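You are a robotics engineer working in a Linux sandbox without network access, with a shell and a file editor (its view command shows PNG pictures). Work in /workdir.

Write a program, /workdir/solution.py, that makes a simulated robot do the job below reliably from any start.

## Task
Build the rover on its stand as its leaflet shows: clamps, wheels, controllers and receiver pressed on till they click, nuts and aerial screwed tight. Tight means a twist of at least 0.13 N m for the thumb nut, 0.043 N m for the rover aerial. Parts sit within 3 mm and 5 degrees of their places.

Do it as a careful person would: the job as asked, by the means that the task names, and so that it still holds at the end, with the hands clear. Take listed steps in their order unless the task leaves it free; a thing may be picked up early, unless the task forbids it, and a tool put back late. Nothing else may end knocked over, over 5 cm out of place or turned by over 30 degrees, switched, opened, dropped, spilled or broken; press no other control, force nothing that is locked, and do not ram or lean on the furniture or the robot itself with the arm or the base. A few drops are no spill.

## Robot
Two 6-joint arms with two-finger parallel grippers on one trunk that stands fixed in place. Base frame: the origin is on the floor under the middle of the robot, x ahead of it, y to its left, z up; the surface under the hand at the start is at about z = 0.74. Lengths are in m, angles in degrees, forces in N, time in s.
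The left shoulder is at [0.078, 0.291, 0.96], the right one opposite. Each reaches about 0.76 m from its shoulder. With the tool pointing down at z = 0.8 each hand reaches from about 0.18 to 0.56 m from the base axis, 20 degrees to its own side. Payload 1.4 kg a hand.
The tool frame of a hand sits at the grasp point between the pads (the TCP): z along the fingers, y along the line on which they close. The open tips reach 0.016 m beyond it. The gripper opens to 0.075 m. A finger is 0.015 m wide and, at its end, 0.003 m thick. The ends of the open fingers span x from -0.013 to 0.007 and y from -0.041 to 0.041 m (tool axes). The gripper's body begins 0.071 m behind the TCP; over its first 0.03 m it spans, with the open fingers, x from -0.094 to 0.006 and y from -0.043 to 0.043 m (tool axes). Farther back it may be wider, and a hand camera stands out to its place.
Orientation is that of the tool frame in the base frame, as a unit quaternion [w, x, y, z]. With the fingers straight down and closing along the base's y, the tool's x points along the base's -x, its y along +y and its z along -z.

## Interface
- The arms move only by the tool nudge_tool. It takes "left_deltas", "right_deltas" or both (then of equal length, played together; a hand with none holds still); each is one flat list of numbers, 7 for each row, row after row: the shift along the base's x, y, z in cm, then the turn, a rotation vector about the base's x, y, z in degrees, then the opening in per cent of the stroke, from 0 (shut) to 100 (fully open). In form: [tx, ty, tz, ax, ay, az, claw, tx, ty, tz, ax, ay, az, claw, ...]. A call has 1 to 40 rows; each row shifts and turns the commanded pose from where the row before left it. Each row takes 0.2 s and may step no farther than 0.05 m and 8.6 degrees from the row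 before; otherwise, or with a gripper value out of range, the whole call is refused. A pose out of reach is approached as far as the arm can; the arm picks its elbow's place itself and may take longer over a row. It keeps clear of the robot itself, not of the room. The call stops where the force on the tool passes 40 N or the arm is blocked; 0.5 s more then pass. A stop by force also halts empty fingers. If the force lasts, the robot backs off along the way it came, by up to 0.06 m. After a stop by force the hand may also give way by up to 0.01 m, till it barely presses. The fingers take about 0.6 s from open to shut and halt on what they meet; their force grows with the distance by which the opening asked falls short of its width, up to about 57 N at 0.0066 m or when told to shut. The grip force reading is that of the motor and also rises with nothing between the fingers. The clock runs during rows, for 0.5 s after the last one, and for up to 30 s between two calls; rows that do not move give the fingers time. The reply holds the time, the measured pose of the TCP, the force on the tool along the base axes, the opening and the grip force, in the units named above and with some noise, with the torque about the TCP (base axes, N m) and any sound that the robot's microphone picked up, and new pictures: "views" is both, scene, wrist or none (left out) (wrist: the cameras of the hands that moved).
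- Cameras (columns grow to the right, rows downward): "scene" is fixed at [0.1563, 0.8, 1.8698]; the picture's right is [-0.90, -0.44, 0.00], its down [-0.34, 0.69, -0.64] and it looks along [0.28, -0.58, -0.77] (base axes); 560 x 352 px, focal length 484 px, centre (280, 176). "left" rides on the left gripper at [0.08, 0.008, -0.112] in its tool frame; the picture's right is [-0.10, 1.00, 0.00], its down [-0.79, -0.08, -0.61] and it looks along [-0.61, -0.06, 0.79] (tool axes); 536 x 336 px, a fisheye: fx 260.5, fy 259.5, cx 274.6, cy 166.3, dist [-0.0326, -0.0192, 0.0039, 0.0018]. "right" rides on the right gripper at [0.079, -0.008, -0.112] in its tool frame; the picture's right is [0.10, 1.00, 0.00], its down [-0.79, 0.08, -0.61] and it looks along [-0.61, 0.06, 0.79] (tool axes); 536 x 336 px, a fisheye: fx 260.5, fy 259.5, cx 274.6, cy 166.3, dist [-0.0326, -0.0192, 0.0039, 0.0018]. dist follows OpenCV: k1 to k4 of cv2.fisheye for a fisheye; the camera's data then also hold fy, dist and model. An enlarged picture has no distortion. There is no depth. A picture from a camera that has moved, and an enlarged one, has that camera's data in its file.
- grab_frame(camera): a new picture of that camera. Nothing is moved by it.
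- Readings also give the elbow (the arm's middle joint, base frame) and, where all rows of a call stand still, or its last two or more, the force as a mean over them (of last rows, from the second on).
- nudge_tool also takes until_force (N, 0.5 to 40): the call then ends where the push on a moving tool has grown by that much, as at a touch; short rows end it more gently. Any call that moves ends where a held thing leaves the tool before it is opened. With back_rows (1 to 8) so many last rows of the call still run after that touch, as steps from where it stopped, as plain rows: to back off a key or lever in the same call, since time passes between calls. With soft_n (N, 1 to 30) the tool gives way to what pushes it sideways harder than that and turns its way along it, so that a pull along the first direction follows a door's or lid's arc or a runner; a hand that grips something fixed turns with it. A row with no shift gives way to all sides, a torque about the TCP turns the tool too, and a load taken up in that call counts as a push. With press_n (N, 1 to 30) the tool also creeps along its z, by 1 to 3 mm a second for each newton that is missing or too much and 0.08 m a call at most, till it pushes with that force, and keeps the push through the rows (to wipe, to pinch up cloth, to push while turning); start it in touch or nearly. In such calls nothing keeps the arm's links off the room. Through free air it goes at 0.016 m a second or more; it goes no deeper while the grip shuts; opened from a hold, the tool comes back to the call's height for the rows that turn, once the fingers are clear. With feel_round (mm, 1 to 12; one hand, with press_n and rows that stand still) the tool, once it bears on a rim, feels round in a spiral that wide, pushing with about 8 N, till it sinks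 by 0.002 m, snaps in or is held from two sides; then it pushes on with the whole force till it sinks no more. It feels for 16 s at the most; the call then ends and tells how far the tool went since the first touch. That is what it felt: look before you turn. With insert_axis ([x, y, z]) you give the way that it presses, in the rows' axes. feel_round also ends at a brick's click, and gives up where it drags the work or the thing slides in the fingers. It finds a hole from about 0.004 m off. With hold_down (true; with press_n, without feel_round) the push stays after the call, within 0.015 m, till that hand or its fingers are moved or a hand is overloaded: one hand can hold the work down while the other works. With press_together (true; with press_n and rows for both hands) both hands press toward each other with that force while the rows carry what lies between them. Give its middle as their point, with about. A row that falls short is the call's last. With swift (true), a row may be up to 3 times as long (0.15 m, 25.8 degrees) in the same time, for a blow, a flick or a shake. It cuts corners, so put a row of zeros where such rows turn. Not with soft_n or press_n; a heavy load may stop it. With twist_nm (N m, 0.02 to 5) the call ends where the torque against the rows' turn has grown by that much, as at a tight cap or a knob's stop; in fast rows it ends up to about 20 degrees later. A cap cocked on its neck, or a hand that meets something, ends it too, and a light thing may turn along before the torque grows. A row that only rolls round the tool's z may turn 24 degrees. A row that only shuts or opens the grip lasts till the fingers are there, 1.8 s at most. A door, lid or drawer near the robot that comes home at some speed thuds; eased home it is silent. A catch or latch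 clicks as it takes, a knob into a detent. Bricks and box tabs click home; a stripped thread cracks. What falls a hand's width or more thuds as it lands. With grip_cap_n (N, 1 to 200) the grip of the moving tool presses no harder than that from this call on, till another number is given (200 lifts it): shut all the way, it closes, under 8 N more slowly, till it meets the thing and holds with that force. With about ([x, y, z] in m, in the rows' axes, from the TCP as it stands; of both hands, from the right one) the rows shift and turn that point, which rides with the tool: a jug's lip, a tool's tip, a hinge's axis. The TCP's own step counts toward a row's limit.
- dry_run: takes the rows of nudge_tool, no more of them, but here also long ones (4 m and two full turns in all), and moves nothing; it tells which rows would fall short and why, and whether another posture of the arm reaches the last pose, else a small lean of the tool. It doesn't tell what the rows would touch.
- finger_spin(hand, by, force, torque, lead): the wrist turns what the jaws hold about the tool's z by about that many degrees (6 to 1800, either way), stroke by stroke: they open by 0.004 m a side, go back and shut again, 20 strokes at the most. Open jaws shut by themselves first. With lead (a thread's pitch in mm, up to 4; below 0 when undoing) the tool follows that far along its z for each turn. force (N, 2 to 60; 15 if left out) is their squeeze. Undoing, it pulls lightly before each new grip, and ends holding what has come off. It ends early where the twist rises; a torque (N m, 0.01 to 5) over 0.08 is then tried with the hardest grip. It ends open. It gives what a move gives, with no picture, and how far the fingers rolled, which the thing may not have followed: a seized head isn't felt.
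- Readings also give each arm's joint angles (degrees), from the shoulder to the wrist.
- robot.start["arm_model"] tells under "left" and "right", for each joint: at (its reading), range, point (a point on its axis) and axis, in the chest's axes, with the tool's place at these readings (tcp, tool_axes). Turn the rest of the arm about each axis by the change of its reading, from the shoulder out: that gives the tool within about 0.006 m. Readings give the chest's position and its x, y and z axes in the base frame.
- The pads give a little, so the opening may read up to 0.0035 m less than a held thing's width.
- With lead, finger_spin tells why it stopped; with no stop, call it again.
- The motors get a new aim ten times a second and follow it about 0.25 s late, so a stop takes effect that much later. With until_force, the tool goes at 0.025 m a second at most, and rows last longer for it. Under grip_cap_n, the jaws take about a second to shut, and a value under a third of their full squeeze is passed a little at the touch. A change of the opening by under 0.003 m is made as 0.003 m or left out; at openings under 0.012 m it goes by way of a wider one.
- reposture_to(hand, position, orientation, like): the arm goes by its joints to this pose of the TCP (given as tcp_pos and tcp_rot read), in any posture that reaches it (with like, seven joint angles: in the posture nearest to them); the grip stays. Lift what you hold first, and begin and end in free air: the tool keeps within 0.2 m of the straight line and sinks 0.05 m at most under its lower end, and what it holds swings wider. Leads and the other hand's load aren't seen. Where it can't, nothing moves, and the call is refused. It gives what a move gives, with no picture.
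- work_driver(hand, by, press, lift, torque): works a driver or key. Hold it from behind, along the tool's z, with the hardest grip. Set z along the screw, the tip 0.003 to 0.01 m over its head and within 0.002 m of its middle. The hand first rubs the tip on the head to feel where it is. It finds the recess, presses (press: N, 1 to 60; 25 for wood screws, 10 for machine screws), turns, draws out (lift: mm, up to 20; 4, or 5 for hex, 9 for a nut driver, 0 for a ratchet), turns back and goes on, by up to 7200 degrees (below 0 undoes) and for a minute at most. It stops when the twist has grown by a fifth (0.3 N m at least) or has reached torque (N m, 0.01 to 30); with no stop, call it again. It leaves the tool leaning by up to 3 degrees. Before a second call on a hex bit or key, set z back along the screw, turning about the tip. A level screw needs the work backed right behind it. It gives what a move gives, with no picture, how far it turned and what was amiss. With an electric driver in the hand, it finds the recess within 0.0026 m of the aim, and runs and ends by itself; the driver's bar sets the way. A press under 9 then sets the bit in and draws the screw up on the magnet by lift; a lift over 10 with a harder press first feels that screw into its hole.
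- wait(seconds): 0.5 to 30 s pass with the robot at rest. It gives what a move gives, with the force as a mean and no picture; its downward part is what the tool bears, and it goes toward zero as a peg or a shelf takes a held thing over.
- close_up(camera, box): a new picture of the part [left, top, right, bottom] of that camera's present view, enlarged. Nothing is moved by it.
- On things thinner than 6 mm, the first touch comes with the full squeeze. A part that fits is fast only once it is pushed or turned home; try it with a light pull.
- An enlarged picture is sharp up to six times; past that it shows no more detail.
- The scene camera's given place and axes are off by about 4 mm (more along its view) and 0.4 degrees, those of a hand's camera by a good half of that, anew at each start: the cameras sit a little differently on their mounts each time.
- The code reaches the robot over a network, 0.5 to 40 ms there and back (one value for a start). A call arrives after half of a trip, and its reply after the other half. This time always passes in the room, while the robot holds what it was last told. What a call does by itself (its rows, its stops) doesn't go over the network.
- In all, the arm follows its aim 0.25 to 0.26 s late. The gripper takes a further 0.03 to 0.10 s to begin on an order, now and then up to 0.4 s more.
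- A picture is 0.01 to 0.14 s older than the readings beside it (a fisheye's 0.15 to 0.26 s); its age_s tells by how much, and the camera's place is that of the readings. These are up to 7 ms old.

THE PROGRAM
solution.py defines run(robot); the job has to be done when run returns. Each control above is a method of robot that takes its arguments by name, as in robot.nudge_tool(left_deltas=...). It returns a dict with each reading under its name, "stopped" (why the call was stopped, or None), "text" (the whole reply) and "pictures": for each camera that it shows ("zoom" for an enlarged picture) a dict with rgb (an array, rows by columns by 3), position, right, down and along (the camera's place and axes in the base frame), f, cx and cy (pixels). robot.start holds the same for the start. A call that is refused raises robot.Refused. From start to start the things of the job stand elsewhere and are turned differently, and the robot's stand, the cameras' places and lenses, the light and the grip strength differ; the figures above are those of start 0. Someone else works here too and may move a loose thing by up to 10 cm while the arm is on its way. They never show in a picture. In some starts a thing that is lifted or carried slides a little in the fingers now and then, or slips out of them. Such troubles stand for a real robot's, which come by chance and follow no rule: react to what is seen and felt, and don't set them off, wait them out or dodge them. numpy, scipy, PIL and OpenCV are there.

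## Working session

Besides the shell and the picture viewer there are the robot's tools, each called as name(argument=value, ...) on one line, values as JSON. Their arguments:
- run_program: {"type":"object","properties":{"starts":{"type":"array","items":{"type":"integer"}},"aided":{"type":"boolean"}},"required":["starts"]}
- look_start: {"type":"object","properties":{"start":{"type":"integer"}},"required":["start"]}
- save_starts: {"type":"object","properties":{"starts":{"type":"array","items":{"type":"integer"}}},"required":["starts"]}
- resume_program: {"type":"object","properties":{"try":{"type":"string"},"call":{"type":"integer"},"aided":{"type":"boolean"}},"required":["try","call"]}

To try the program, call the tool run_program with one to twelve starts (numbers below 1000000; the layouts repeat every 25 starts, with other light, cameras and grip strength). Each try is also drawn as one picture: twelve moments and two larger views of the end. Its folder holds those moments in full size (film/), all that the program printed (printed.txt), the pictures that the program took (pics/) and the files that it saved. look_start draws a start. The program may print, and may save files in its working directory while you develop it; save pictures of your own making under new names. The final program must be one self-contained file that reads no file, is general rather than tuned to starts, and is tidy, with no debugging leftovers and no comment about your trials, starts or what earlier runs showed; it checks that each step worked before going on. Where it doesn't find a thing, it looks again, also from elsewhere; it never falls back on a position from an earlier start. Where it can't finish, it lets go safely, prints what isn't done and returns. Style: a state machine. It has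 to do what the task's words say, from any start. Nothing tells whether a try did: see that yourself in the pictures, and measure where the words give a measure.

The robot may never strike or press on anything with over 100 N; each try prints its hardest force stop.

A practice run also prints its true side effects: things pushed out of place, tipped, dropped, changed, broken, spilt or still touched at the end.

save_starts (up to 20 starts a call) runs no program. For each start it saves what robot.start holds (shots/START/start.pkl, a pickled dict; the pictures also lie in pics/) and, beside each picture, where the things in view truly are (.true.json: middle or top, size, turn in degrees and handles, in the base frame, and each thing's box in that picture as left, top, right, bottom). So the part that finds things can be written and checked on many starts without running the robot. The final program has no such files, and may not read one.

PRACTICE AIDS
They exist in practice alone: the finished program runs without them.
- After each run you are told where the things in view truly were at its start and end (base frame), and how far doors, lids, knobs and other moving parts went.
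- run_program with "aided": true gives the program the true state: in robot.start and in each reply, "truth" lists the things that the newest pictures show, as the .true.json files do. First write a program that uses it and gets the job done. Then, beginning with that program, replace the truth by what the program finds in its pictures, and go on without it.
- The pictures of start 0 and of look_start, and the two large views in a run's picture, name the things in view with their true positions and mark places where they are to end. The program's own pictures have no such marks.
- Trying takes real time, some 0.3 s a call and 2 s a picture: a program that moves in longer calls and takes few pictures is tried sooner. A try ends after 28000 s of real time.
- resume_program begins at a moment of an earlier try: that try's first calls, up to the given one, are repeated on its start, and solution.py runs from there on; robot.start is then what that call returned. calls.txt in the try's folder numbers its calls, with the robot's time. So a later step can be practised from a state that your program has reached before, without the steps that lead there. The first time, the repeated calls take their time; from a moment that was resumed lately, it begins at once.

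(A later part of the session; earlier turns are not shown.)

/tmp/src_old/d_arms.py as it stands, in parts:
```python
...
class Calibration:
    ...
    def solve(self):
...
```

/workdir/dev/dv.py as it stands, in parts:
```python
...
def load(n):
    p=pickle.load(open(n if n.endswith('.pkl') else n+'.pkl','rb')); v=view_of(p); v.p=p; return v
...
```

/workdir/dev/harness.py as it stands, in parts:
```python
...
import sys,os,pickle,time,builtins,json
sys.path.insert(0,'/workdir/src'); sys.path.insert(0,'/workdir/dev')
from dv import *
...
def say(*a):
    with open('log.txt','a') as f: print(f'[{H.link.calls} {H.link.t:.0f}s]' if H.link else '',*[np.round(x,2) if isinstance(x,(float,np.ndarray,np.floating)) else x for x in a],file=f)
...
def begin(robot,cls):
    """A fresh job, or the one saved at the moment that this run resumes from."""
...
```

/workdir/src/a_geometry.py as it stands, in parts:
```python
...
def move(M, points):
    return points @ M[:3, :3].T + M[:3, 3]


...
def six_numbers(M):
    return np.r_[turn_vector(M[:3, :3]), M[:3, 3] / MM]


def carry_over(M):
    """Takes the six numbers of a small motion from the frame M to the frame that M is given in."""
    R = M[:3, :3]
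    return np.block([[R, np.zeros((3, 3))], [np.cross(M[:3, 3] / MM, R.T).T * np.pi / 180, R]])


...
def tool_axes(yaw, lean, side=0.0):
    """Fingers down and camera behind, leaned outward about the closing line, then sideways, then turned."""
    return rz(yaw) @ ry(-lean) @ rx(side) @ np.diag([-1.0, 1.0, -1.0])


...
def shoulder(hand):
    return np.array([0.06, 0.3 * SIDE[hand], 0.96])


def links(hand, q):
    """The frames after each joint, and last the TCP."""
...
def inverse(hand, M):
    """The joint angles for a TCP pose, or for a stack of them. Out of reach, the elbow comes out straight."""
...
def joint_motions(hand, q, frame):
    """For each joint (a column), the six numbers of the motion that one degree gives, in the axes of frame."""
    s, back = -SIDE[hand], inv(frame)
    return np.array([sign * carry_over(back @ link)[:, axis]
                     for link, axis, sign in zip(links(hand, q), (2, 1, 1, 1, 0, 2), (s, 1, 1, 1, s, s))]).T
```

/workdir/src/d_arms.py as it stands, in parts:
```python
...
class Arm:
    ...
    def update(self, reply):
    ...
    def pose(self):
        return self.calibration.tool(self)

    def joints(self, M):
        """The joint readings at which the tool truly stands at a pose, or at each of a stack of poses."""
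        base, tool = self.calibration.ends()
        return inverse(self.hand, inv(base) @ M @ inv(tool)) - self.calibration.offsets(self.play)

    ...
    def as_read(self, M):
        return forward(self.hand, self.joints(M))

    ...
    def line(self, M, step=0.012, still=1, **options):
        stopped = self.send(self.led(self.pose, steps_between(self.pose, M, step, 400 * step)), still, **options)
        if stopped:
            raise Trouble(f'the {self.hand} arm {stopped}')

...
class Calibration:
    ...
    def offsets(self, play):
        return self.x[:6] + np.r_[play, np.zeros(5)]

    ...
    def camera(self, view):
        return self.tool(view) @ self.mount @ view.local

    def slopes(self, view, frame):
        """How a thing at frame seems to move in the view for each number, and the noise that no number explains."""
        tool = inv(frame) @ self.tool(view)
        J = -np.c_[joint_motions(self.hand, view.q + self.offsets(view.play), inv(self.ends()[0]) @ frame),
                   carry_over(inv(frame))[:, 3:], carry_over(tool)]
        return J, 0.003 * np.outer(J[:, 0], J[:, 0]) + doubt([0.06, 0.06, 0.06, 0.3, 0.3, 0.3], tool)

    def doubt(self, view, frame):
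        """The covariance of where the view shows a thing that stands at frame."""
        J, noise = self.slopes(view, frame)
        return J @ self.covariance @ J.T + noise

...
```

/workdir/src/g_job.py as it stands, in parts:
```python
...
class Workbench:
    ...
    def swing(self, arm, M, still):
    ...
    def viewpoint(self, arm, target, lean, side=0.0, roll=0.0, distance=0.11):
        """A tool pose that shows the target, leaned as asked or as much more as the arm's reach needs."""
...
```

View /tmp/a.png

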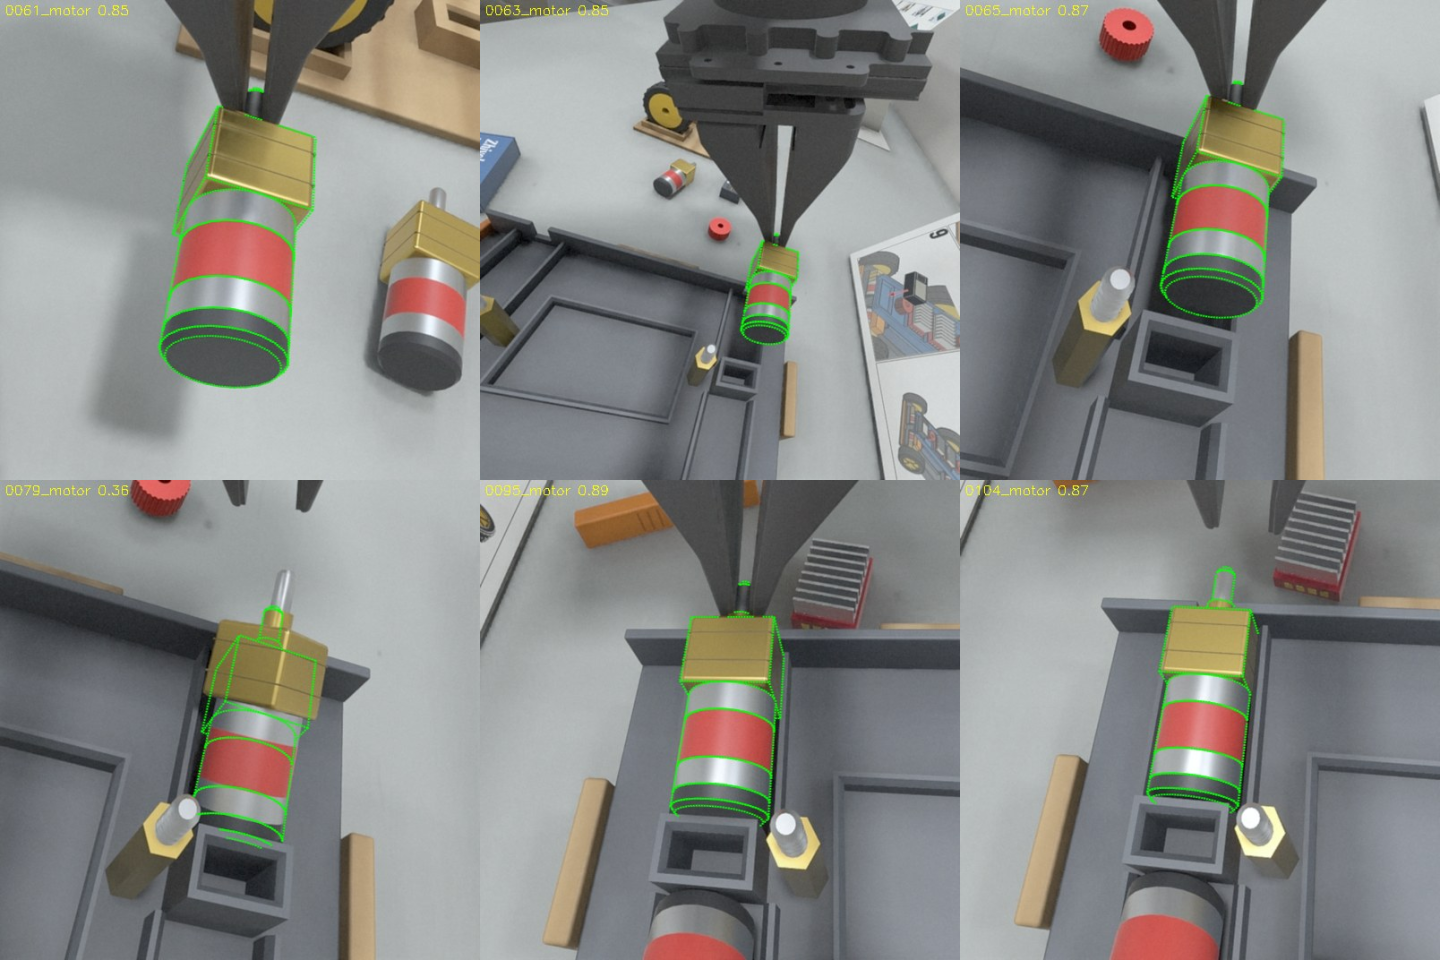

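```bash
cd /workdir && cat > dev/st.py <<'E'
import re,glob,sys,numpy as np,cv2
im=np.full((600,1200,3),255,np.uint8)
def px(j,x,y): return int(j%3*400+200+x*150),int(j//3*300+150-y*150)
for j in range(6):
    for g in np.arange(-1.25,1.3,.25): cv2.line(im,px(j,g,-.95),px(j,g,.95),(0,0,0) if g==0 else (225,225,225)); cv2.line(im,px(j,-1.25,np.clip(g,-.75,.75)),px(j,1.25,np.clip(g,-.75,.75)),(0,0,0) if g==0 else (225,225,225))
    cv2.putText(im,f'J{j+1}',px(j,-1.2,.8),0,.6,(0,0,0))
for k,f in enumerate(glob.glob(f'/workdir/runs/{sys.argv[1]}_*/log.txt')):
    rows=[]
    for l in open(f):
        if 'settle' in l:
            n=int(l[1:].split()[0]); a=[np.array(x.split(),float) for x in re.findall(r'\[([^\]s]*)\]',l)]; rows.append((n,*a))
    for r,s in zip(rows,rows[1:]):
        if s[0]==r[0]+1 and np.abs(r[1][3:]).max()<2.5:
            for j in range(6): cv2.circle(im,px(j,(r[2]+r[3])[j],(r[2]-s[2])[j]),3,[(255,0,0),(0,150,0),(0,0,255),(200,0,200)][k%4],-1)
cv2.imwrite('/tmp/a.png',im)
E
python dev/st.py 013
```

```text
(no output)
```

View /tmp/a.png

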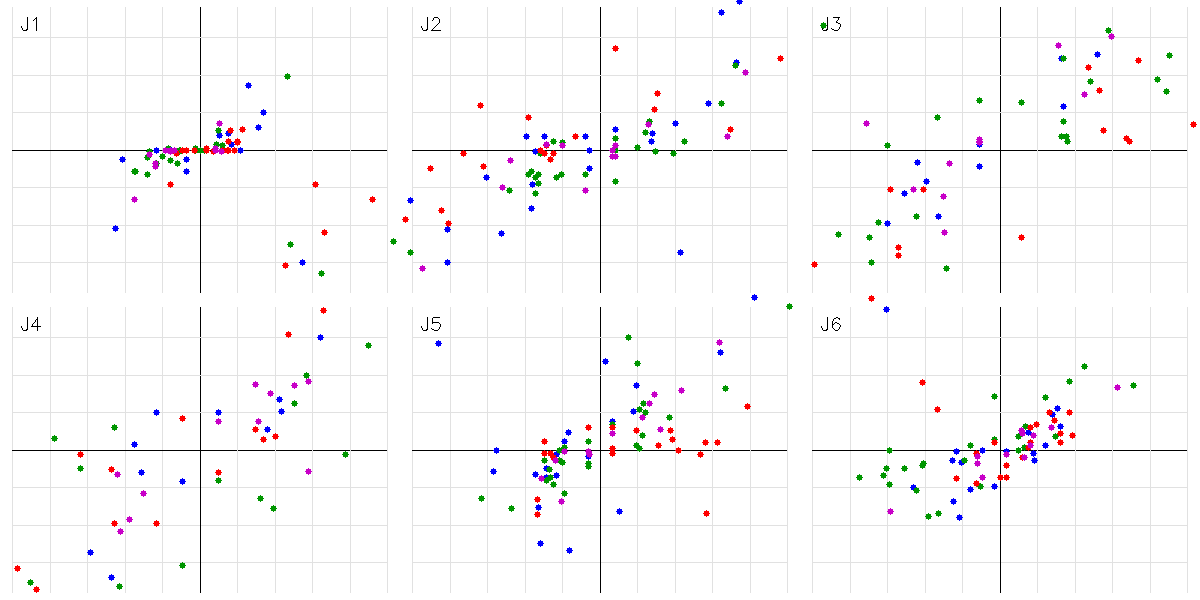

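```bash
cd /workdir && cp solution.py dev/s_motor.py && cat > solution.py <<'E'
import sys; sys.path.insert(0,'/workdir/dev')
from harness import *
from h_skills import *
def run(robot):
    w=begin(robot,Handler); a=w.arms[1]
    M=pose(tool_axes(20,25),(0.55,-0.15,0.9)); w.swing(a,M,3); A=a.aim
    def rec(tag): say(tag,gap(A,a.read),inverse(a.hand,a.read)-inverse(a.hand,A))
    def raw(rows): a.update(robot.nudge_tool(right_deltas=[float(v) for r in rows for v in (*r,*[0]*(6-len(r)),100)]))
    rec('start'); say(repr(a.reply['right_tcp_rot']),repr(a.reply['right_tcp_pos']),a.reply['text'])
    for k in range(3): raw([[0,0,0]]*3); rec('zero')
    for k in range(8): raw([[0,0,0.001*(-1)**k],[0,0,0]]); rec('tiny')
    for k in range(8): raw([[0,0,0.02*(-1)**k],[0,0,0]]); rec('0.2mm')
    for k in range(8): raw([[0,0,1.5],[0,0,0],[0,0,-1.5],[0,0,0]]); rec('updown')
    for k in range(8): raw([[0,0,1.5],[0,0,0]]+[[0,0,-.15]]*10+[[0,0,0]]*2); rec('slow')
    for k in range(4): raw([[0,0,-1.5],[0,0,0]]+[[0,0,.15]]*10+[[0,0,0]]*2); rec('slowup')
    for k in range(6):
        rows=[]
        for i,s in enumerate((1.0,.8,.6,.45,.3,.2,.1)): rows+=[[s/2,s/2,s],[-s,-s,-2*s],[s/2,s/2,s]]
        raw(rows+[[0,0,0]]); rec('dither')
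    for k in range(16): raw([[0,0,-.05],[0,0,0]]); rec('stair')
E
```

```text
(no output)
```

run_program(starts=[5])

```text
start 5: the program ran to its end; ended at 120 s after 62 calls; force stops 0; side effects: none; picture: runs/014_start5/film.png
truly, at the start (base frame, m): gear motor middle [0.455, -0.025, 0.75], turned 87.0 degrees; gear motor middle [0.35, -0.228, 0.75], turned 117.0 degrees; gear motor middle [0.523, 0.0, 0.75], turned 75.0 degrees; gear motor middle [0.568, -0.366, 0.75], turned 120.0 degrees; rover battery middle [0.393, -0.072, 0.749], turned -159.0 degrees; rover deck middle [0.432, -0.662, 0.747], turned -30.0 degrees; rover wheel middle [0.478, 0.083, 0.772], turned 111.0 degrees; rover wheel middle [0.542, -0.442, 0.772], turned 97.0 degrees; rover wheel middle [0.48, 0.135, 0.772], turned 111.0 degrees; rover wheel middle [0.534, -0.494, 0.772], turned 97.0 degrees; motor clamp middle [0.67, 0.104, 0.748], turned -85.0 degrees; thumb nut middle [0.579, -0.052, 0.746], turned 51.0 degrees; motor clamp middle [0.659, -0.315, 0.748], turned -163.0 degrees; thumb nut middle [0.455, -0.334, 0.746], turned 85.0 degrees; motor controller middle [0.448, -0.499, 0.748], turned -179.0 degrees; motor controller middle [0.589, -0.268, 0.748], turned -103.0 degrees
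truly, at the end (base frame, m): gear motor middle [0.455, -0.025, 0.75], turned 87.0 degrees; gear motor middle [0.35, -0.228, 0.75], turned 117.0 degrees; gear motor middle [0.523, 0.0, 0.75], turned 75.0 degrees; gear motor middle [0.568, -0.366, 0.75], turned 120.0 degrees; rover battery middle [0.393, -0.072, 0.749], turned -159.0 degrees; rover deck middle [0.432, -0.662, 0.747], turned -30.0 degrees; rover wheel middle [0.478, 0.083, 0.772], turned 111.0 degrees; rover wheel middle [0.542, -0.442, 0.772], turned 97.0 degrees; rover wheel middle [0.48, 0.135, 0.772], turned 111.0 degrees; rover wheel middle [0.534, -0.494, 0.772], turned 97.0 degrees; motor clamp middle [0.67, 0.104, 0.748], turned -85.0 degrees; thumb nut middle [0.579, -0.052, 0.746], turned 51.0 degrees; motor clamp middle [0.659, -0.315, 0.748], turned -163.0 degrees; thumb nut middle [0.455, -0.334, 0.746], turned 85.0 degrees; motor controller middle [0.448, -0.499, 0.748], turned -179.0 degrees; motor controller middle [0.589, -0.268, 0.748], turned -103.0 degrees
```

```bash
cd /workdir && cat runs/014_start5/log.txt | cut -c1-150 | grep -v "^left\|^chest"
```

```text
[1 5s] start [-0.28  0.07  0.36 -0.6   2.1   2.3 ] [ 0.32  0.14 -0.8   0.81  0.21 -0.13]
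[1 5s] [0.212, -0.173, 0.961, 0.036] [0.5494, -0.1479, 0.9023] t: 5.0
right_tcp_pos: [0.5494, -0.1479, 0.9023]
right_tcp_rot: [0.212, -0.173, 0.961, 0.036]
right_wrist_force: [-1.9, -1.5, 0.3]
right_mean force: [-5.0, -1.61, -0.99]
right_torque: [0.01, 0.01, 0.0]
right_grip_width: 0.0751
right_finger_force: 0.0
right_joint angles: [17.1, 42.9, 0.0, 64.2, 48.1, 88.8, -3.0]
right_elbow: [0.2509, -0.241, 1.1531]
right joints allow a turn about the tool's z of: [120.0, -120.0]
[1 5s] zero [-0.28  0.07  0.36 -0.6   2.2   2.3 ] [ 0.33  0.15 -0.82  0.82  0.21 -0.12]
[1 5s] zero [-0.15 -0.02  0.38 -0.6   2.2   2.3 ] [ 0.3   0.01 -0.54  0.56  0.1  -0.13]
[1 5s] zero [-0.15 -0.02  0.38 -0.5   2.2   2.3 ] [ 0.3   0.03 -0.59  0.58  0.1  -0.14]
[1 5s] tiny [-0.15 -0.02  0.38 -0.5   2.2   2.3 ] [ 0.3   0.03 -0.59  0.58  0.1  -0.14]
[1 5s] tiny [-0.15 -0.02  0.38 -0.5   2.2   2.3 ] [ 0.3   0.03 -0.59  0.58  0.1  -0.14]
[1 5s] tiny [-0.15 -0.02  0.38 -0.5   2.2   2.3 ] [ 0.3   0.03 -0.59  0.58  0.1  -0.14]
[1 5s] tiny [-0.15 -0.02  0.38 -0.5   2.2   2.4 ] [ 0.3   0.03 -0.61  0.6   0.1  -0.14]
[1 5s] tiny [-0.15 -0.02  0.38 -0.5   2.2   2.4 ] [ 0.3   0.03 -0.61  0.6   0.1  -0.14]
[1 5s] tiny [-0.15 -0.02  0.38 -0.4   2.2   2.4 ] [ 0.29  0.06 -0.66  0.62  0.1  -0.14]
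[1 5s] tiny [-0.15 -0.02  0.38 -0.4   2.2   2.4 ] [ 0.29  0.06 -0.66  0.62  0.1  -0.14]
[1 5s] tiny [-0.15 -0.02  0.38 -0.4   2.3   2.4 ] [ 0.3   0.07 -0.67  0.63  0.1  -0.13]
[1 5s] 0.2mm [-0.15 -0.02  0.38 -0.1   2.    2.4 ] [ 0.26  0.12 -0.77  0.67  0.09 -0.17]
[1 5s] 0.2mm [-0.15 -0.02  0.38  0.2   1.7   2.4 ] [ 0.21  0.18 -0.86  0.71  0.07 -0.21]
[1 5s] 0.2mm [-0.15 -0.02  0.38  0.2   1.7   2.3 ] [ 0.21  0.18 -0.84  0.69  0.07 -0.21]
[1 5s] 0.2mm [-0.15 -0.02  0.38  0.2   1.7   2.3 ] [ 0.21  0.18 -0.84  0.69  0.07 -0.21]
[1 5s] 0.2mm [-0.24 -0.04  0.24 -0.1   1.3   1.9 ] [ 0.22  0.08 -0.59  0.54  0.2  -0.12]
[1 5s] 0.2mm [-0.28  0.21  0.23 -1.    0.6  -0.4 ] [ 0.16  0.11 -0.16  0.34  0.16 -0.15]
[1 5s] 0.2mm [-0.28  0.21  0.23 -0.7   0.5  -0.2 ] [ 0.14  0.18 -0.33  0.43  0.15 -0.17]
[1 5s] 0.2mm [-0.26  0.07  0.25 -0.4   0.5   0.3 ] [ 0.13  0.09 -0.27  0.32  0.15 -0.2 ]
[1 5s] updown [-0.08 -0.12  0.15  0.9   0.4   2.6 ] [ 0.04  0.12 -0.78  0.57  0.06 -0.15]
[1 5s] updown [ 0.02 -0.22  0.28  0.8   1.7   1.7 ] [ 0.16  0.08 -0.47  0.18 -0.01 -0.13]
[1 5s] updown [-0.1  -0.01  0.16  0.8  -0.2   1.6 ] [-0.02  0.19 -0.7   0.53  0.01 -0.21]
[1 5s] updown [-0.02 -0.34  0.03  2.1  -0.1   4.2 ] [-0.05  0.12 -1.09  0.65  0.07 -0.12]
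[1 5s] updown [-0.04 -0.23  0.04  1.7  -1.    1.9 ] [-0.14  0.11 -0.56  0.26  0.02 -0.2 ]
[1 5s] updown [-0.04 -0.34  0.14  1.9  -0.    2.7 ] [-0.03  0.1  -0.72  0.3   0.05 -0.21]
[1 5s] updown [-0.08 -0.12  0.15  1.5  -0.5   2.6 ] [-0.08  0.21 -0.93  0.63  0.01 -0.26]
[1 5s] updown [-0.1  -0.01  0.16 -0.   -0.9   1.  ] [-0.08 -0.07 -0.12  0.21 -0.01 -0.25]
[1 5s] slow [-0.09 -0.24  0.26  0.3  -0.    1.8 ] [ 0.03 -0.18 -0.06  0.04  0.04 -0.27]
[1 5s] slow [-0.1  -0.01  0.16  0.1  -0.5   1.3 ] [-0.03 -0.02 -0.27  0.31  0.01 -0.22]
[1 5s] slow [-0.06 -0.23  0.15  0.6  -0.    2.7 ] [ 0.01 -0.12 -0.36  0.28  0.06 -0.18]
[1 5s] slow [-0.08 -0.12  0.15  0.4  -0.2   1.3 ] [-0.01 -0.04 -0.21  0.16  0.04 -0.19]
[1 5s] slow [-0.06 -0.23  0.15  0.6  -0.3   2.4 ] [-0.02 -0.14 -0.26  0.2   0.04 -0.21]
[1 5s] slow [-0.06 -0.23  0.15  0.8  -0.4   2.6 ] [-0.04 -0.09 -0.38  0.28  0.04 -0.22]
[1 5s] slow [-0.06 -0.23  0.15  0.5  -0.6   1.9 ] [-0.05 -0.18 -0.08  0.06  0.03 -0.23]
[1 5s] slow [-0.08 -0.01  0.05 -0.5  -0.6   1.5 ] [-0.03 -0.19 -0.02  0.23  0.04 -0.1 ]
[1 5s] slowup [-0.1  -0.01  0.16  0.3  -0.5  -0.6 ] [-0.04  0.07  0.   -0.06  0.01 -0.22]
[1 5s] slowup [-0.14  0.23  0.15 -0.7  -0.7  -3.4 ] [-0.04  0.13  0.49 -0.35 -0.01 -0.2 ]
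[1 5s] slowup [-0.27  0.32  0.13 -1.1  -1.   -3.5 ] [-0.02  0.14  0.46 -0.21  0.09 -0.21]
[1 5s] slowup [-0.12  0.1   0.16  0.1  -0.2  -2.6 ] [-0.01  0.21  0.2  -0.28  0.01 -0.19]
[1 5s] dither [-0.1   0.13  0.03 -0.8  -0.2  -0.5 ] [ 0.02 -0.05  0.16  0.04  0.05 -0.03]
[1 5s] dither [-0.08 -0.12  0.15 -0.   -0.8   0.9 ] [-0.06 -0.18  0.13 -0.04  0.01 -0.24]
[1 5s] dither [-0.08 -0.12  0.15 -0.9  -0.6   0.2 ] [-0.01 -0.39  0.65 -0.34  0.04 -0.19]
[1 5s] dither [-0.08 -0.12  0.15 -0.   -0.9  -0.6 ] [-0.07 -0.16  0.43 -0.36  0.01 -0.25]
[1 5s] dither [ 0.01  0.01  0.18 -0.4  -1.1  -0.2 ] [-0.13 -0.18  0.35 -0.16 -0.14 -0.27]
[1 5s] dither [-0.08 -0.12  0.15 -0.6  -0.8   0.9 ] [-0.04 -0.34  0.4  -0.15  0.02 -0.22]
[1 5s] stair [-0.08 -0.12  0.15 -0.6  -0.8   0.9 ] [-0.04 -0.34  0.4  -0.15  0.02 -0.22]
[1 5s] stair [-0.06 -0.23  0.15  0.3  -1.6   1.6 ] [-0.16 -0.31  0.21 -0.1  -0.01 -0.33]
[1 5s] stair [-0.04 -0.23  0.04  0.4  -2.    1.2 ] [-0.21 -0.31  0.3  -0.2  -0.01 -0.27]
[1 5s] stair [ 0.07 -0.32  0.17  0.4  -0.9   0.9 ] [-0.12 -0.35  0.47 -0.44 -0.09 -0.27]
[1 5s] stair [ 0.07 -0.32  0.17  0.3  -0.9   0.9 ] [-0.11 -0.37  0.52 -0.46 -0.09 -0.27]
[1 5s] stair [ 0.07 -0.32  0.17  0.3  -0.9   0.9 ] [-0.11 -0.37  0.52 -0.46 -0.09 -0.27]
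[1 5s] stair [ 0.04 -0.33  0.28  0.3  -0.5   0.9 ] [-0.07 -0.34  0.45 -0.43 -0.1  -0.34]
[1 5s] stair [ 0.09 -0.46  0.18  0.9  -0.7   0.5 ] [-0.11 -0.34  0.59 -0.7  -0.08 -0.28]
[1 5s] stair [-0.06 -0.23  0.15  0.1  -1.3  -2.1 ] [-0.12 -0.26  0.97 -0.91  0.   -0.29]
[1 5s] stair [ 0.07 -0.32  0.17  0.2  -1.   -2.5 ] [-0.12 -0.33  1.22 -1.21 -0.1  -0.27]
[1 5s] stair [ 0.07 -0.32  0.17  0.2  -1.   -2.5 ] [-0.12 -0.33  1.22 -1.21 -0.1  -0.27]
[1 5s] stair [ 0.04 -0.33  0.28  0.2  -0.6  -2.7 ] [-0.07 -0.29  1.2  -1.22 -0.1  -0.34]
[1 5s] stair [-0.06 -0.23  0.15 -0.5  -1.   -4.1 ] [-0.06 -0.34  1.57 -1.43  0.03 -0.24]
[1 5s] stair [-0.06 -0.23  0.15 -0.2  -1.1  -4.4 ] [-0.08 -0.27  1.51 -1.44  0.02 -0.26]
[1 5s] stair [-0.06 -0.23  0.15 -0.3  -1.1  -4.4 ] [-0.08 -0.29  1.55 -1.46  0.02 -0.26]
[1 5s] stair [-0.04 -0.34  0.14 -0.   -1.1  -4.4 ] [-0.09 -0.33  1.65 -1.63  0.03 -0.27]
```

```bash
cd /workdir && ls runs/013_start9/ck runs/013_start5/ck; cat > dev/cov.py <<'E'
from harness import *
from h_skills import *
for f in sys.argv[1:]:
    w=pickle.load(open(f,'rb'))
    for a in w.arms:
        c=a.calibration; print(a.hand,len(c.sights),'x',c.x,'\n   sd',np.sqrt(np.diag(c.covariance)),'shift',c.camera_shift*1000)
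        for xy in ((.35,.1),(.35,.3),(.35,.6),(.55,.5),(.7,.3),(.65,0),(.45,-.1)):
            p=np.array([xy[0],xy[1]*SIDE[a.hand],.75]); M=w.viewpoint(a,p,20,distance=0.03)
            if M is None: continue
            v=SimpleNamespace(q=a.joints(M),play=0,read=a.as_read(M))
            print('     ',xy,np.sqrt(np.diag(c.doubt(v,pose(None,p)))))
        print('   res',np.array([six_numbers(inv(s.frame)@c.camera(s)@s.pose) for s in c.sights]))
E
cd dev; python cov.py ../runs/013_start9/ck/0048_calibrated.pkl; grep -h "see" ../runs/013_start9/log.txt | sed -n '17,200p' | grep -v chassis | cut -c1-120 | head -70
```

```text
runs/013_start5/ck:
0045_calibrated.pkl
0079_motor.pkl
0104_motor.pkl
0139_motor.pkl
0169_motor.pkl

runs/013_start9/ck:
0048_calibrated.pkl
0078_motor.pkl
0113_motor.pkl
0167_motor.pkl
left 7 x [-0.7   1.15 -0.42  2.71 -0.73  0.21  9.1  -1.79  2.17 -0.07 -0.18  0.04  0.55 -0.84 -1.89] 
   sd [0.13 0.25 0.24 0.26 0.1  0.26 0.95 1.04 2.04 0.07 0.07 0.24 0.31 0.28 0.71] shift [-1.72  1.68  2.66]
      (0.35, 0.1) [0.08 0.08 0.09 0.75 0.75 0.96]
      (0.35, 0.3) [0.09 0.08 0.09 1.03 0.81 1.21]
      (0.35, 0.6) [0.08 0.08 0.09 1.42 1.16 0.72]
      (0.55, 0.5) [0.08 0.08 0.09 1.24 0.9  0.44]
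      (0.7, 0.3) [0.08 0.08 0.09 0.87 0.89 0.36]
      (0.65, 0) [0.08 0.08 0.09 0.52 0.74 0.36]
      (0.45, -0.1) [0.08 0.08 0.09 0.58 0.61 0.41]
   res [[-0.15  0.1  -0.13 -0.25 -0.13 -0.46]
 [-0.2   0.18 -0.18 -0.1   0.02  0.17]
 [ 0.13  0.21  0.3  -1.35  1.53  1.11]
 [ 0.02  0.02  0.1  -0.27 -0.23  0.08]
 [-0.21 -0.34  0.15  2.62 -0.99  0.3 ]
 [ 0.01  0.1  -0.02  0.2   0.   -0.4 ]
 [-0.04 -0.   -0.06 -0.29 -0.34  0.05]]
right 7 x [-0.01  0.08 -0.03  0.07  0.79 -3.28 -1.29  2.23 -0.86  0.09 -0.12 -0.02  0.17 -0.1  -2.53] 
   sd [0.09 0.16 0.17 0.15 0.07 0.26 0.52 0.79 1.09 0.07 0.07 0.24 0.28 0.27 0.49] shift [ 0.01 -1.2   0.76]
      (0.35, 0.1) [0.08 0.07 0.09 0.46 0.61 0.54]
      (0.35, 0.3) [0.08 0.08 0.09 0.52 0.59 0.67]
      (0.35, 0.6) [0.08 0.08 0.09 0.85 0.79 0.42]
      (0.55, 0.5) [0.08 0.08 0.09 0.69 0.68 0.35]
      (0.7, 0.3) [0.08 0.08 0.09 0.47 0.79 0.4 ]
      (0.65, 0) [0.08 0.08 0.09 0.55 0.72 0.42]
      (0.45, -0.1) [0.08 0.08 0.09 0.67 0.58 0.36]
   res [[ 0.12 -0.06  0.01  0.21  0.1  -0.34]
 [ 0.07  0.03 -0.    0.13 -0.15 -0.13]
 [ 0.06 -0.01  0.02 -0.36  0.17  0.  ]
 [-0.01  0.02 -0.05  0.05  0.13 -0.01]
 [-0.02 -0.02 -0.04  0.2  -0.24  0.2 ]
 [-0.02  0.02  0.07 -0.2   0.05  0.13]
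 [ 0.06  0.01  0.02  0.05  0.05  0.09]]
[50 102s]   see rack found 0.68 surprise 0.6 moved [ 0.29 -0.02 -0.51  2.77  1.08 -0.09]
[50 102s]   see wheel found 0.6 surprise 0.8 moved [ 1.72 -0.17  0.26 -0.13 -0.14 -0.31]
[50 102s]   see wheel found 0.6 surprise 1.5 moved [ 1.99 -0.12  0.53  0.71  1.88 -1.61]
[50 102s]   see clamp found 0.8 surprise 11.7 moved [ 0.41 -1.19 -0.83  1.91  2.52 -0.04]
[50 102s]   see nut found 0.88 surprise 0.6 moved [-0.17  0.06  1.    2.51  3.76 -0.1 ]
[50 102s]   see motor found 0.83 surprise 2.1 moved [ 0.19  0.35  0.57  0.47 -0.49  0.66]
[53 107s]   see motor found 0.84 surprise 4.1 moved [ 0.13  0.06  0.07 -1.66  1.42  1.32]
[60 115s]   see motor found 0.83 surprise 2.7 moved [-0.46 -0.02  0.03  0.72 -1.35 -0.2 ]
[62 118s]   see motor found 0.85 surprise 0.6 moved [ 0.54 -0.31 -0.07  0.06  0.35 -0.22]
[64 121s]   see motor found 0.85 surprise 4.6 moved [-2.82  0.58 -1.15 -0.46 -0.3   1.71]
[78 136s]   see motor found 0.81 surprise 11.1 moved [ 2.    3.96  1.57  0.26 -1.09  5.85]
[80 143s]   see rack found 0.63 surprise 1.7 moved [-0.17  0.2  -0.11  0.2  -2.21 -0.89]
[80 143s]   see wheel found 0.66 surprise 2.4 moved [-1.22 -0.42 -3.02  0.29 -3.43 -2.87]
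[80 143s]   see wheel found 0.62 surprise 1.1 moved [-0.12  0.11 -2.71  0.37 -1.72 -2.24]
[80 143s]   see deck found 0.73 surprise 0.7 moved [-0.22 -0.16  0.81 -0.91 -1.81  0.44]
[80 143s]   see motor found 0.81 surprise 0.8 moved [-0.17 -0.07 -0.41 -1.45 -1.62 -0.63]
[80 143s]   see motor found 0.87 surprise 0.2 moved [ 0.13 -0.05 -0.48 -0.98 -1.72 -0.21]
[83 148s]   see motor found 0.84 surprise 1.2 moved [ 0.34 -0.15  0.3   0.15  0.09 -0.37]
[95 161s]   see motor found 0.84 surprise 2.0 moved [ 2.15  0.25  0.79 -0.37  0.28  0.38]
[97 166s]   see motor found 0.87 surprise 0.4 moved [-0.41  0.01  0.02  0.32 -0.21 -0.37]
[99 168s]   see motor found 0.86 surprise 0.3 moved [-0.13 -0.2  -0.16 -0.08 -0.2  -0.26]
[113 183s]   see motor found 0.83 surprise 1.4 moved [-0.26  0.93 -1.75  0.03  0.04  1.88]
[115 193s]   see battery found 0.0 surprise 0.0 moved [0. 0. 0. 0. 0. 0.]
[115 193s]   see motor found 0.0 surprise 0.0 moved [0. 0. 0. 0. 0. 0.]
[115 193s]   see controller found 0.0 surprise 0.0 moved [0. 0. 0. 0. 0. 0.]
[115 193s]   see motor found 0.84 surprise 1.3 moved [ 0.31 -0.25  0.5   0.84 -0.3  -0.11]
[118 202s]   see motor found 0.81 surprise 0.5 moved [-0.05  0.06 -0.31 -1.12 -0.14 -0.32]
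[126 211s]   see motor found 0.84 surprise 1.7 moved [-0.42  0.56  0.02  0.43  0.57 -0.53]
[128 218s]   see motor found 0.76 surprise 0.2 moved [ 0.13  0.34  0.31 -0.16  0.02  0.19]
[137 235s]   see motor found 0.85 surprise 5.7 moved [-0.08  0.27  1.43  0.29 -2.02 -1.59]
[140 238s]   see motor found 0.79 surprise 1.5 moved [0.32 0.18 0.37 0.45 0.32 0.54]
[150 250s]   see motor found 0.85 surprise 1.1 moved [ 0.41  0.31  0.11  0.14 -0.48  0.47]
[152 254s]   see motor found 0.89 surprise 0.6 moved [-0.24  0.32 -0.06  0.12 -0.53  0.06]
[154 256s]   see motor found 0.86 surprise 0.5 moved [-0.48  0.05  0.03 -0.19 -0.39  0.65]
[167 270s]   see motor found 0.86 surprise 0.2 moved [-0.24 -0.41  0.05  0.36  0.45  0.76]
[170 284s]   see battery found 0.92 surprise 4.7 moved [ 0.55 -0.61  0.58 -3.73  4.43  0.75]
[170 284s]   see motor found 0.82 surprise 2.7 moved [-0.05  0.06 -0.32 -1.    2.29 -1.26]
[173 293s]   see motor found 0.82 surprise 5.7 moved [ 0.34 -0.39  0.33 -0.19 -0.65 -1.57]
[182 303s]   see motor found 0.6 surprise 1.7 moved [ 2.14 -0.99  0.96 -0.13  0.02 -0.49]
[184 310s]   see motor found 0.54 surprise 3.8 moved [ 0.17  0.62  0.24 -0.37  1.31 -0.98]
[194 328s]   see controller found 0.74 surprise 1.0 moved [-0.24 -0.1  -1.39  1.19 -1.01 -0.59]
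[194 328s]   see motor found 0.8 surprise 7.6 moved [ 0.27  0.54 -1.54  6.71  0.86 -0.29]
[197 331s]   see motor found 0.87 surprise 2.9 moved [ 0.12  0.29 -0.04 -1.77  0.73  0.79]
```

```bash
cd /workdir/dev && cat > cov2.py <<'E'
from harness import *
from h_skills import *
for f in sys.argv[1:]:
    w=pickle.load(open(f,'rb'))
    for a in w.arms:
        c=a.calibration; print(f[8:18],a.hand,'x',c.x)
        for s in c.sights:
            r=six_numbers(inv(s.frame)@c.camera(s)@s.pose)
            J,noise=c.slopes(s,s.frame); 
            dq=np.linalg.solve(J[:,:6],r)
            if np.abs(r[3:]).max()>0.6: print('    q',s.q,'r',r,'as joints',dq)
E
python cov2.py ../runs/013_start9/ck/0167* ../runs/013_start5/ck/0169* $(ls ../runs/013_start3/ck/*|tail -1) $(ls ../runs/013_start8/ck/*|tail -1)
```

```text
013_start9 left x [-0.7   1.15 -0.42  2.71 -0.73  0.21  9.1  -1.79  2.17 -0.07 -0.18  0.04  0.55 -0.84 -1.89]
    q [ 57.4  71.7  31.7  35.7 138.1 -12.8] r [ 0.13  0.21  0.3  -1.35  1.53  1.11] as joints [-0.03 -0.3   1.11 -1.38 -0.12 -0.47]
    q [21.6 70.4 34.4 33.1 43.6 13.2] r [-0.21 -0.34  0.15  2.62 -0.99  0.3 ] as joints [ 0.01 -0.2   0.19  0.57 -0.03 -0.23]
013_start9 right x [-0.04  0.19  0.13 -0.21  0.79 -3.33 -0.58  2.6   0.21  0.09 -0.1  -0.03  0.96  0.19 -2.98]
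    q [17.8 45.9 63.2 46.1 89.9  0.2] r [ 0.09 -0.07  0.05  0.35  0.23 -0.64] as joints [ 0.03  0.02 -0.23  0.3   0.09  0.04]
    q [12.4 40.7 76.4 38.2 86.8 68.1] r [ 0.06  0.01  0.04  0.65  0.77 -0.03] as joints [-0.03 -0.19  0.31 -0.1   0.06 -0.02]
    q [ 22.7  40.7  76.4  38.3  91.4 -62.4] r [-0.07 -0.01  0.1   0.37 -0.63  0.05] as joints [ 0.07 -0.02  0.05 -0.03  0.01  0.18]
    q [ 29.   70.7  39.1  34.5 107.4 -63. ] r [ 0.13 -0.11  0.29 -0.5   2.56  1.16] as joints [-0.24  0.3  -0.32  0.19  0.08  0.01]
    q [  7.5  75.9  18.6  66.6  93.8 100.6] r [-0.    0.03  0.01  0.01 -0.55  0.77] as joints [ 0.06 -0.55  1.29 -0.77  0.02  0.06]
    q [  7.5  73.1  31.6  56.5  93.6 100.6] r [-0.05  0.08 -0.   -0.22 -0.45 -1.27] as joints [ 0.03 -0.1  -0.07  0.08 -0.03  0.04]
    q [ 28.8  59.4  55.1  52.7  85.7 -58. ] r [ 0.1   0.05 -0.25 -0.33 -0.87  0.18] as joints [ 0.09  0.11 -0.12  0.03  0.07 -0.18]
013_start5 left x [-0.15  0.55 -0.21  2.67  0.37 -2.17 15.65  9.46 -2.27 -0.17 -0.37  0.05 -0.53 -0.75 -2.65]
    q [ 49.3  56.8  51.6  33.7  92.9 -62.2] r [-0.22  0.19 -0.26 -0.87 -0.41  0.55] as joints [ 0.1   0.28 -0.38  0.15  0.44  0.13]
    q [ 62.9  72.7  29.2  37.8 138.1  -9.2] r [ 0.18  0.24  0.24 -0.39  1.2   1.61] as joints [ 0.04 -1.02  2.7  -2.22 -0.01 -0.36]
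    q [40.3 67.  29.3 50.7 88.2 70.1] r [ 0.01  0.13 -0.12  0.61 -0.08  0.05] as joints [ 0.09 -1.02  2.07 -1.17  0.17  0.15]
    q [44.8 66.3 30.5 45.4 90.4  3.8] r [ 0.05  0.13 -0.06 -0.26  0.25 -1.01] as joints [ 0.04 -0.22  0.28 -0.19  0.1   0.05]
013_start5 right x [-0.05  0.42 -0.41 -2.05  0.26 -2.05 -1.28 11.89  0.93  0.15 -0.22 -0.02  0.71  0.26 -2.48]
    q [-8.9 43.8 78.6 42.8 43.9  3.8] r [ 0.03 -0.01  0.05 -0.35 -0.7  -0.84] as joints [ 0.11 -0.09 -0.05  0.    0.08  0.21]
    q [ 36.5  41.   83.6  38.  134.3  -3.2] r [ 0.05  0.01 -0.03 -0.42  0.74 -0.01] as joints [-0.08 -0.04  0.11 -0.18  0.01 -0.17]
    q [ 2.3 70.1 27.6 73.7 90.7 94.1] r [-0.05 -0.    0.02  0.95 -0.48  0.33] as joints [ 0.03 -0.93  1.96 -1.02 -0.04  0.06]
    q [ 21.   48.9  73.   53.1  70.7 -65.9] r [ 0.07  0.14 -0.17 -0.03 -0.8  -0.4 ] as joints [ 0.12 -0.1   0.15 -0.13  0.11 -0.06]
    q [ 14.7  47.6  70.1  72.1 118.4 107.9] r [-0.08  0.22 -0.14 -1.36 -0.69 -0.66] as joints [ 0.01  0.01 -0.12 -0.19 -0.   -0.15]
    q [ 14.4  49.3  73.3  67.5 118.6 108.3] r [-0.05  0.14 -0.1  -0.98  0.04 -0.34] as joints [-0.06  0.01 -0.07 -0.17  0.01 -0.18]
013_start3 left x [-0.96  0.32 -0.08  1.2  -2.73  0.11 -2.3  15.22 -1.69  0.01 -0.27  0.07  0.93 -1.11 -1.47]
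    q [ 36.   39.1  78.1  37.2  95.  -63.9] r [-0.24  0.12 -0.03  0.75  0.06  0.74] as joints [ 0.21 -0.03  0.26 -0.19  0.34  0.12]
    q [ 51.3  54.1  58.5  47.8 137.4  -4.2] r [-0.16  0.33  0.14 -0.39 -0.36  1.75] as joints [ 0.1  -0.2   1.09 -1.13  0.33 -0.22]
    q [ 31.5  21.7 125.4 -23.7  94.3   0.8] r [-0.09  0.13  0.34  0.71 -0.91 -0.83] as joints [-0.17 -0.32  0.35 -0.11 -0.34 -0.41]
    q [10.4 50.6 65.6 41.5 48.7  8.4] r [-0.08 -0.14  0.03  0.08  0.29 -1.49] as joints [ 0.06  0.12 -0.63  0.66  0.06  0.01]
    q [30.8 53.  47.9 57.5 93.3  1.3] r [-0.05  0.09  0.03 -0.05  0.7   0.63] as joints [ 0.12  0.01  0.14 -0.2   0.12  0.05]
    q [ 16.6  77.6  14.8  74.7  86.3 105.6] r [ 0.03 -0.   -0.14  0.98  0.1   0.37] as joints [  0.03 -17.77  36.41 -18.66   0.01   0.17]
    q [ 16.   71.5  35.   59.9  84.6 104.5] r [-0.03  0.1  -0.15 -0.86  0.43 -0.24] as joints [ 0.04  0.08 -0.24  0.04  0.09  0.17]
    q [ 22.9  43.1  76.8  47.   65.9 -64.7] r [-0.09  0.08 -0.21 -1.29 -0.75 -0.27] as joints [-0.04  0.05 -0.16 -0.    0.15  0.16]
    q [ 22.7  44.9  81.4  40.   65.4 -64.7] r [-0.21 -0.09 -0.17 -1.27 -0.61  0.08] as joints [-0.02  0.27 -0.6   0.43  0.19  0.13]
013_start3 right x [-0.44  0.31  0.11  0.58  0.4   0.06 -6.39 13.5   0.21 -0.16 -0.28 -0.02  0.12  0.41 -2.64]
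    q [ 53.4  57.8  53.1  46.3 133.2  -9.4] r [ 0.03  0.12 -0.1  -0.19 -0.29  1.09] as joints [ 0.05 -0.05  0.45 -0.54  0.09 -0.12]
    q [ 29.   41.8  89.5  24.2  68.1 -59.3] r [ 0.15 -0.04  0.13 -1.27  0.51  0.25] as joints [-0.05  0.23 -0.45  0.31  0.14  0.04]
013_start8 left x [ 0.55  0.62 -0.45  1.81  0.98 -4.23  6.08 15.11 -0.46 -0.22 -0.02  0.08  0.09 -0.88 -2.13]
    q [ 56.6  65.5  46.2  22.8 138.7  -8.5] r [ 0.07  0.09  0.17 -0.48  0.89  0.46] as joints [-0.   -0.07  0.37 -0.59 -0.09 -0.23]
013_start8 right x [-0.8   0.31 -0.26  1.75 -1.43 -1.71  3.56 16.35 -0.49 -0.03 -0.34 -0.02  0.61  0.35 -2.08]
    q [ 31.9  61.4  64.    7.3 114.7 -67.3] r [ 0.25 -0.    0.13  0.01 -0.09  0.68] as joints [ 0.08  0.33 -0.4   0.2   0.3  -0.01]
    q [ 8.1 69.3 32.7 57.9 94.4 98.8] r [-0.21  0.34  0.01 -1.31  0.54 -1.35] as joints [-0.14 -0.42  0.63 -0.59 -0.2  -0.07]
    q [ 8.1 68.3 39.6 51.9 94.1 98.9] r [-0.16  0.18  0.08  1.24  0.07 -0.06] as joints [-0.04 -1.14  2.32 -1.37 -0.12  0.08]
    q [ 43.6  54.2 112.  -51.1 132.6 -69.5] r [ 0.21  0.09 -0.45 -1.05  0.23  0.06] as joints [-0.18  0.1   0.31 -0.75 -0.46 -0.63]
    q [ 15.2  33.1 109.4  10.1 108.1 104.7] r [-0.03  0.2   0.36 -0.47  0.15 -0.67] as joints [ 0.13 -0.09  0.15 -0.13  0.23  0.45]
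```

```bash
cd /workdir/dev && cat > cov3.py <<'E'
from harness import *
from h_skills import *
sets=[]
for f in sorted(glob.glob('../runs/013_*/ck/*calibrated.pkl')):
    w=pickle.load(open(f,'rb'))
    for a in w.arms: sets.append((f[12:18],a.calibration))
def grav(hand,q):
    L=links(hand,q); masses=[(L[1],(0,0,.13),1.47),(L[2],(-.05,0,.12),.98),(L[3],(0,0,.05),.47),(L[4],(0,0,.0),.4),(L[5],(0.01,0,.06),.65)]
    t=np.zeros(6)
    for i,(F,p,m) in enumerate(masses):
        J=joint_motions(hand,q,pose(None,move(F,np.array(p,float))))
        t[:i+2]+=(-9.81*m*J[5]*MM*180/np.pi)[:i+2]
    return t
def extras(c,s):
    J,_=c.slopes(s,s.frame); q=s.q+c.offsets(s.play); g=grav(c.hand,q); E={}
    B=-carry_over(inv(s.frame)@pose(None,shoulder(c.hand)))
    E['base_rx']=B[:,0]; E['base_ry']=B[:,1]
    for j in range(6):
        E[f'scale{j+1}']=J[:,j]*(s.q[j]-HOME[j])/50
        if j: E[f'flex{j+1}']=J[:,j]*g[j]; E[f'play{j+1}']=J[:,j]*np.tanh(g[j]/0.02)
    for j,F in enumerate(links(c.hand,q)[:6]):
        A=-carry_over(inv(s.frame)@F)
        for k,n in enumerate('rx ry rz x y z'.split()): E[f'link{j+1}{n}']=A[:,k]*(1 if k<3 else 4)
    E['noplay']=J[:,0]*s.play/0.11
    return E
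def solve(c,names):
    n=15+len(names); I=np.zeros((n,n)); I[:15,:15]=c.prior; I[15:,15:]=np.eye(len(names))/4; pull=np.r_[-c.prior@c.x,np.zeros(len(names))]; k=c.x@c.prior@c.x
    for s in c.sights:
        J,noise=c.slopes(s,s.frame); E=extras(c,s) if not hasattr(s,'E') else s.E; s.E=E; J=np.c_[(J,*[E[m] for m in names])]; W=np.linalg.inv(noise+s.covariance); r=six_numbers(inv(s.frame)@c.camera(s)@s.pose)
        I+=J.T@W@J; pull+=J.T@W@r; k+=r@W@r
    x=np.linalg.solve(I,pull); return k-x@pull,x[15:]
chosen=[]
names=list(extras(sets[0][1],sets[0][1].sights[0]))
for it in range(4):
    print('chi2',chosen,np.array([solve(c,chosen)[0] for _,c in sets]))
    R={m:[solve(c,chosen+[m]) for _,c in sets] for m in names if m not in chosen}
    order=sorted(R,key=lambda m:sum(r[0] for r in R[m]))
    for m in order[:5]: print('  ',m,np.array([r[0] for r in R[m]]).round(),np.array([r[1][-1] for r in R[m]]))
    chosen.append(order[0])
E
python cov3.py
```

```text
chi2 [] [ 88.42  23.85  94.53  14.86  33.27  11.05 117.71  11.06]
   base_rx [34. 13. 51. 12. 22. 10. 87.  9.] [ 0.89 -0.42  0.94 -0.18  0.46 -0.13  0.82 -0.17]
   base_ry [33. 19. 52. 15. 28. 11. 92. 11.] [-1.13 -0.35 -0.92 -0.1  -0.33 -0.12 -0.82  0.02]
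   link5y [48. 17. 57. 12. 28. 11. 92. 10.] [-0.95  0.39 -1.06  0.25 -0.4   0.1  -0.89  0.13]
   link1rx [76. 22. 86. 15. 28. 11. 56. 11.] [ 0.48 -0.17  0.3  -0.05  0.22 -0.09  0.84 -0.01]
   link2rz [87. 24. 85. 15. 28. 11. 59. 11.] [ 0.32 -0.1   0.33  0.07  0.25 -0.07  0.84  0.01]
chi2 ['base_rx'] [33.8  12.57 51.3  12.09 22.05  9.77 86.53  8.93]
   link1y [34. 13. 50. 12. 20. 10. 33.  8.] [-0.08  0.01  0.25  0.07  0.28 -0.05  1.6   0.13]
   link2y [34. 13. 50. 12. 20. 10. 33.  8.] [-0.08  0.01  0.25  0.07  0.28 -0.05  1.6   0.13]
   link3y [34. 13. 50. 12. 20. 10. 33.  8.] [-0.08  0.01  0.25  0.07  0.28 -0.05  1.6   0.13]
   link4y [34. 13. 50. 12. 20. 10. 33.  8.] [-0.08  0.01  0.25  0.07  0.28 -0.05  1.6   0.13]
   link4rz [34. 13. 50. 12. 20. 10. 34.  8.] [-0.01 -0.    0.07  0.03  0.09 -0.03  0.51  0.06]
chi2 ['base_rx', 'link1y'] [33.58 12.57 50.03 11.92 20.5   9.66 32.93  8.35]
   base_ry [15. 12. 37. 12. 20. 10. 27.  8.] [-0.75 -0.09 -0.59 -0.02 -0.09 -0.06 -0.44  0.15]
   link5ry [24. 11. 38. 11. 18.  9. 23.  8.] [-0.36 -0.18 -0.4  -0.11 -0.16 -0.06 -0.37 -0.03]
   play5 [20. 13. 43. 12. 20. 10. 31.  8.] [-0.21  0.01 -0.16 -0.01  0.02 -0.   -0.08  0.05]
   flex5 [21. 12. 48. 12. 19. 10. 33.  8.] [-0.95  0.11 -0.39 -0.03  0.34 -0.04 -0.1   0.25]
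   play6 [30. 12. 44. 12. 20. 10. 28.  8.] [-0.11 -0.02 -0.14  0.01 -0.01 -0.   -0.13  0.02]
chi2 ['base_rx', 'link1y', 'base_ry'] [15.24 12.33 37.18 11.9  20.27  9.58 27.36  7.82]
   scale5 [15. 10. 31. 12. 15. 10. 22.  8.] [-0.08 -0.21 -0.25  0.01 -0.22 -0.02 -0.24 -0.08]
   flex5 [15. 10. 33. 12. 16. 10. 23.  8.] [ 0.14  0.78  0.98 -0.01  0.99  0.08  1.01  0.29]
   link5z [15. 10. 33. 11. 18.  8. 25.  5.] [-0.23 -0.59 -0.76 -0.41 -0.54 -0.49 -0.58 -0.65]
   link6z [15. 10. 33. 11. 18.  8. 25.  5.] [-0.23 -0.59 -0.76 -0.41 -0.54 -0.49 -0.58 -0.65]
   link5ry [13. 11. 35. 11. 18.  9. 23.  8.] [-0.19 -0.18 -0.23 -0.12 -0.23 -0.06 -0.32 -0.07]
```

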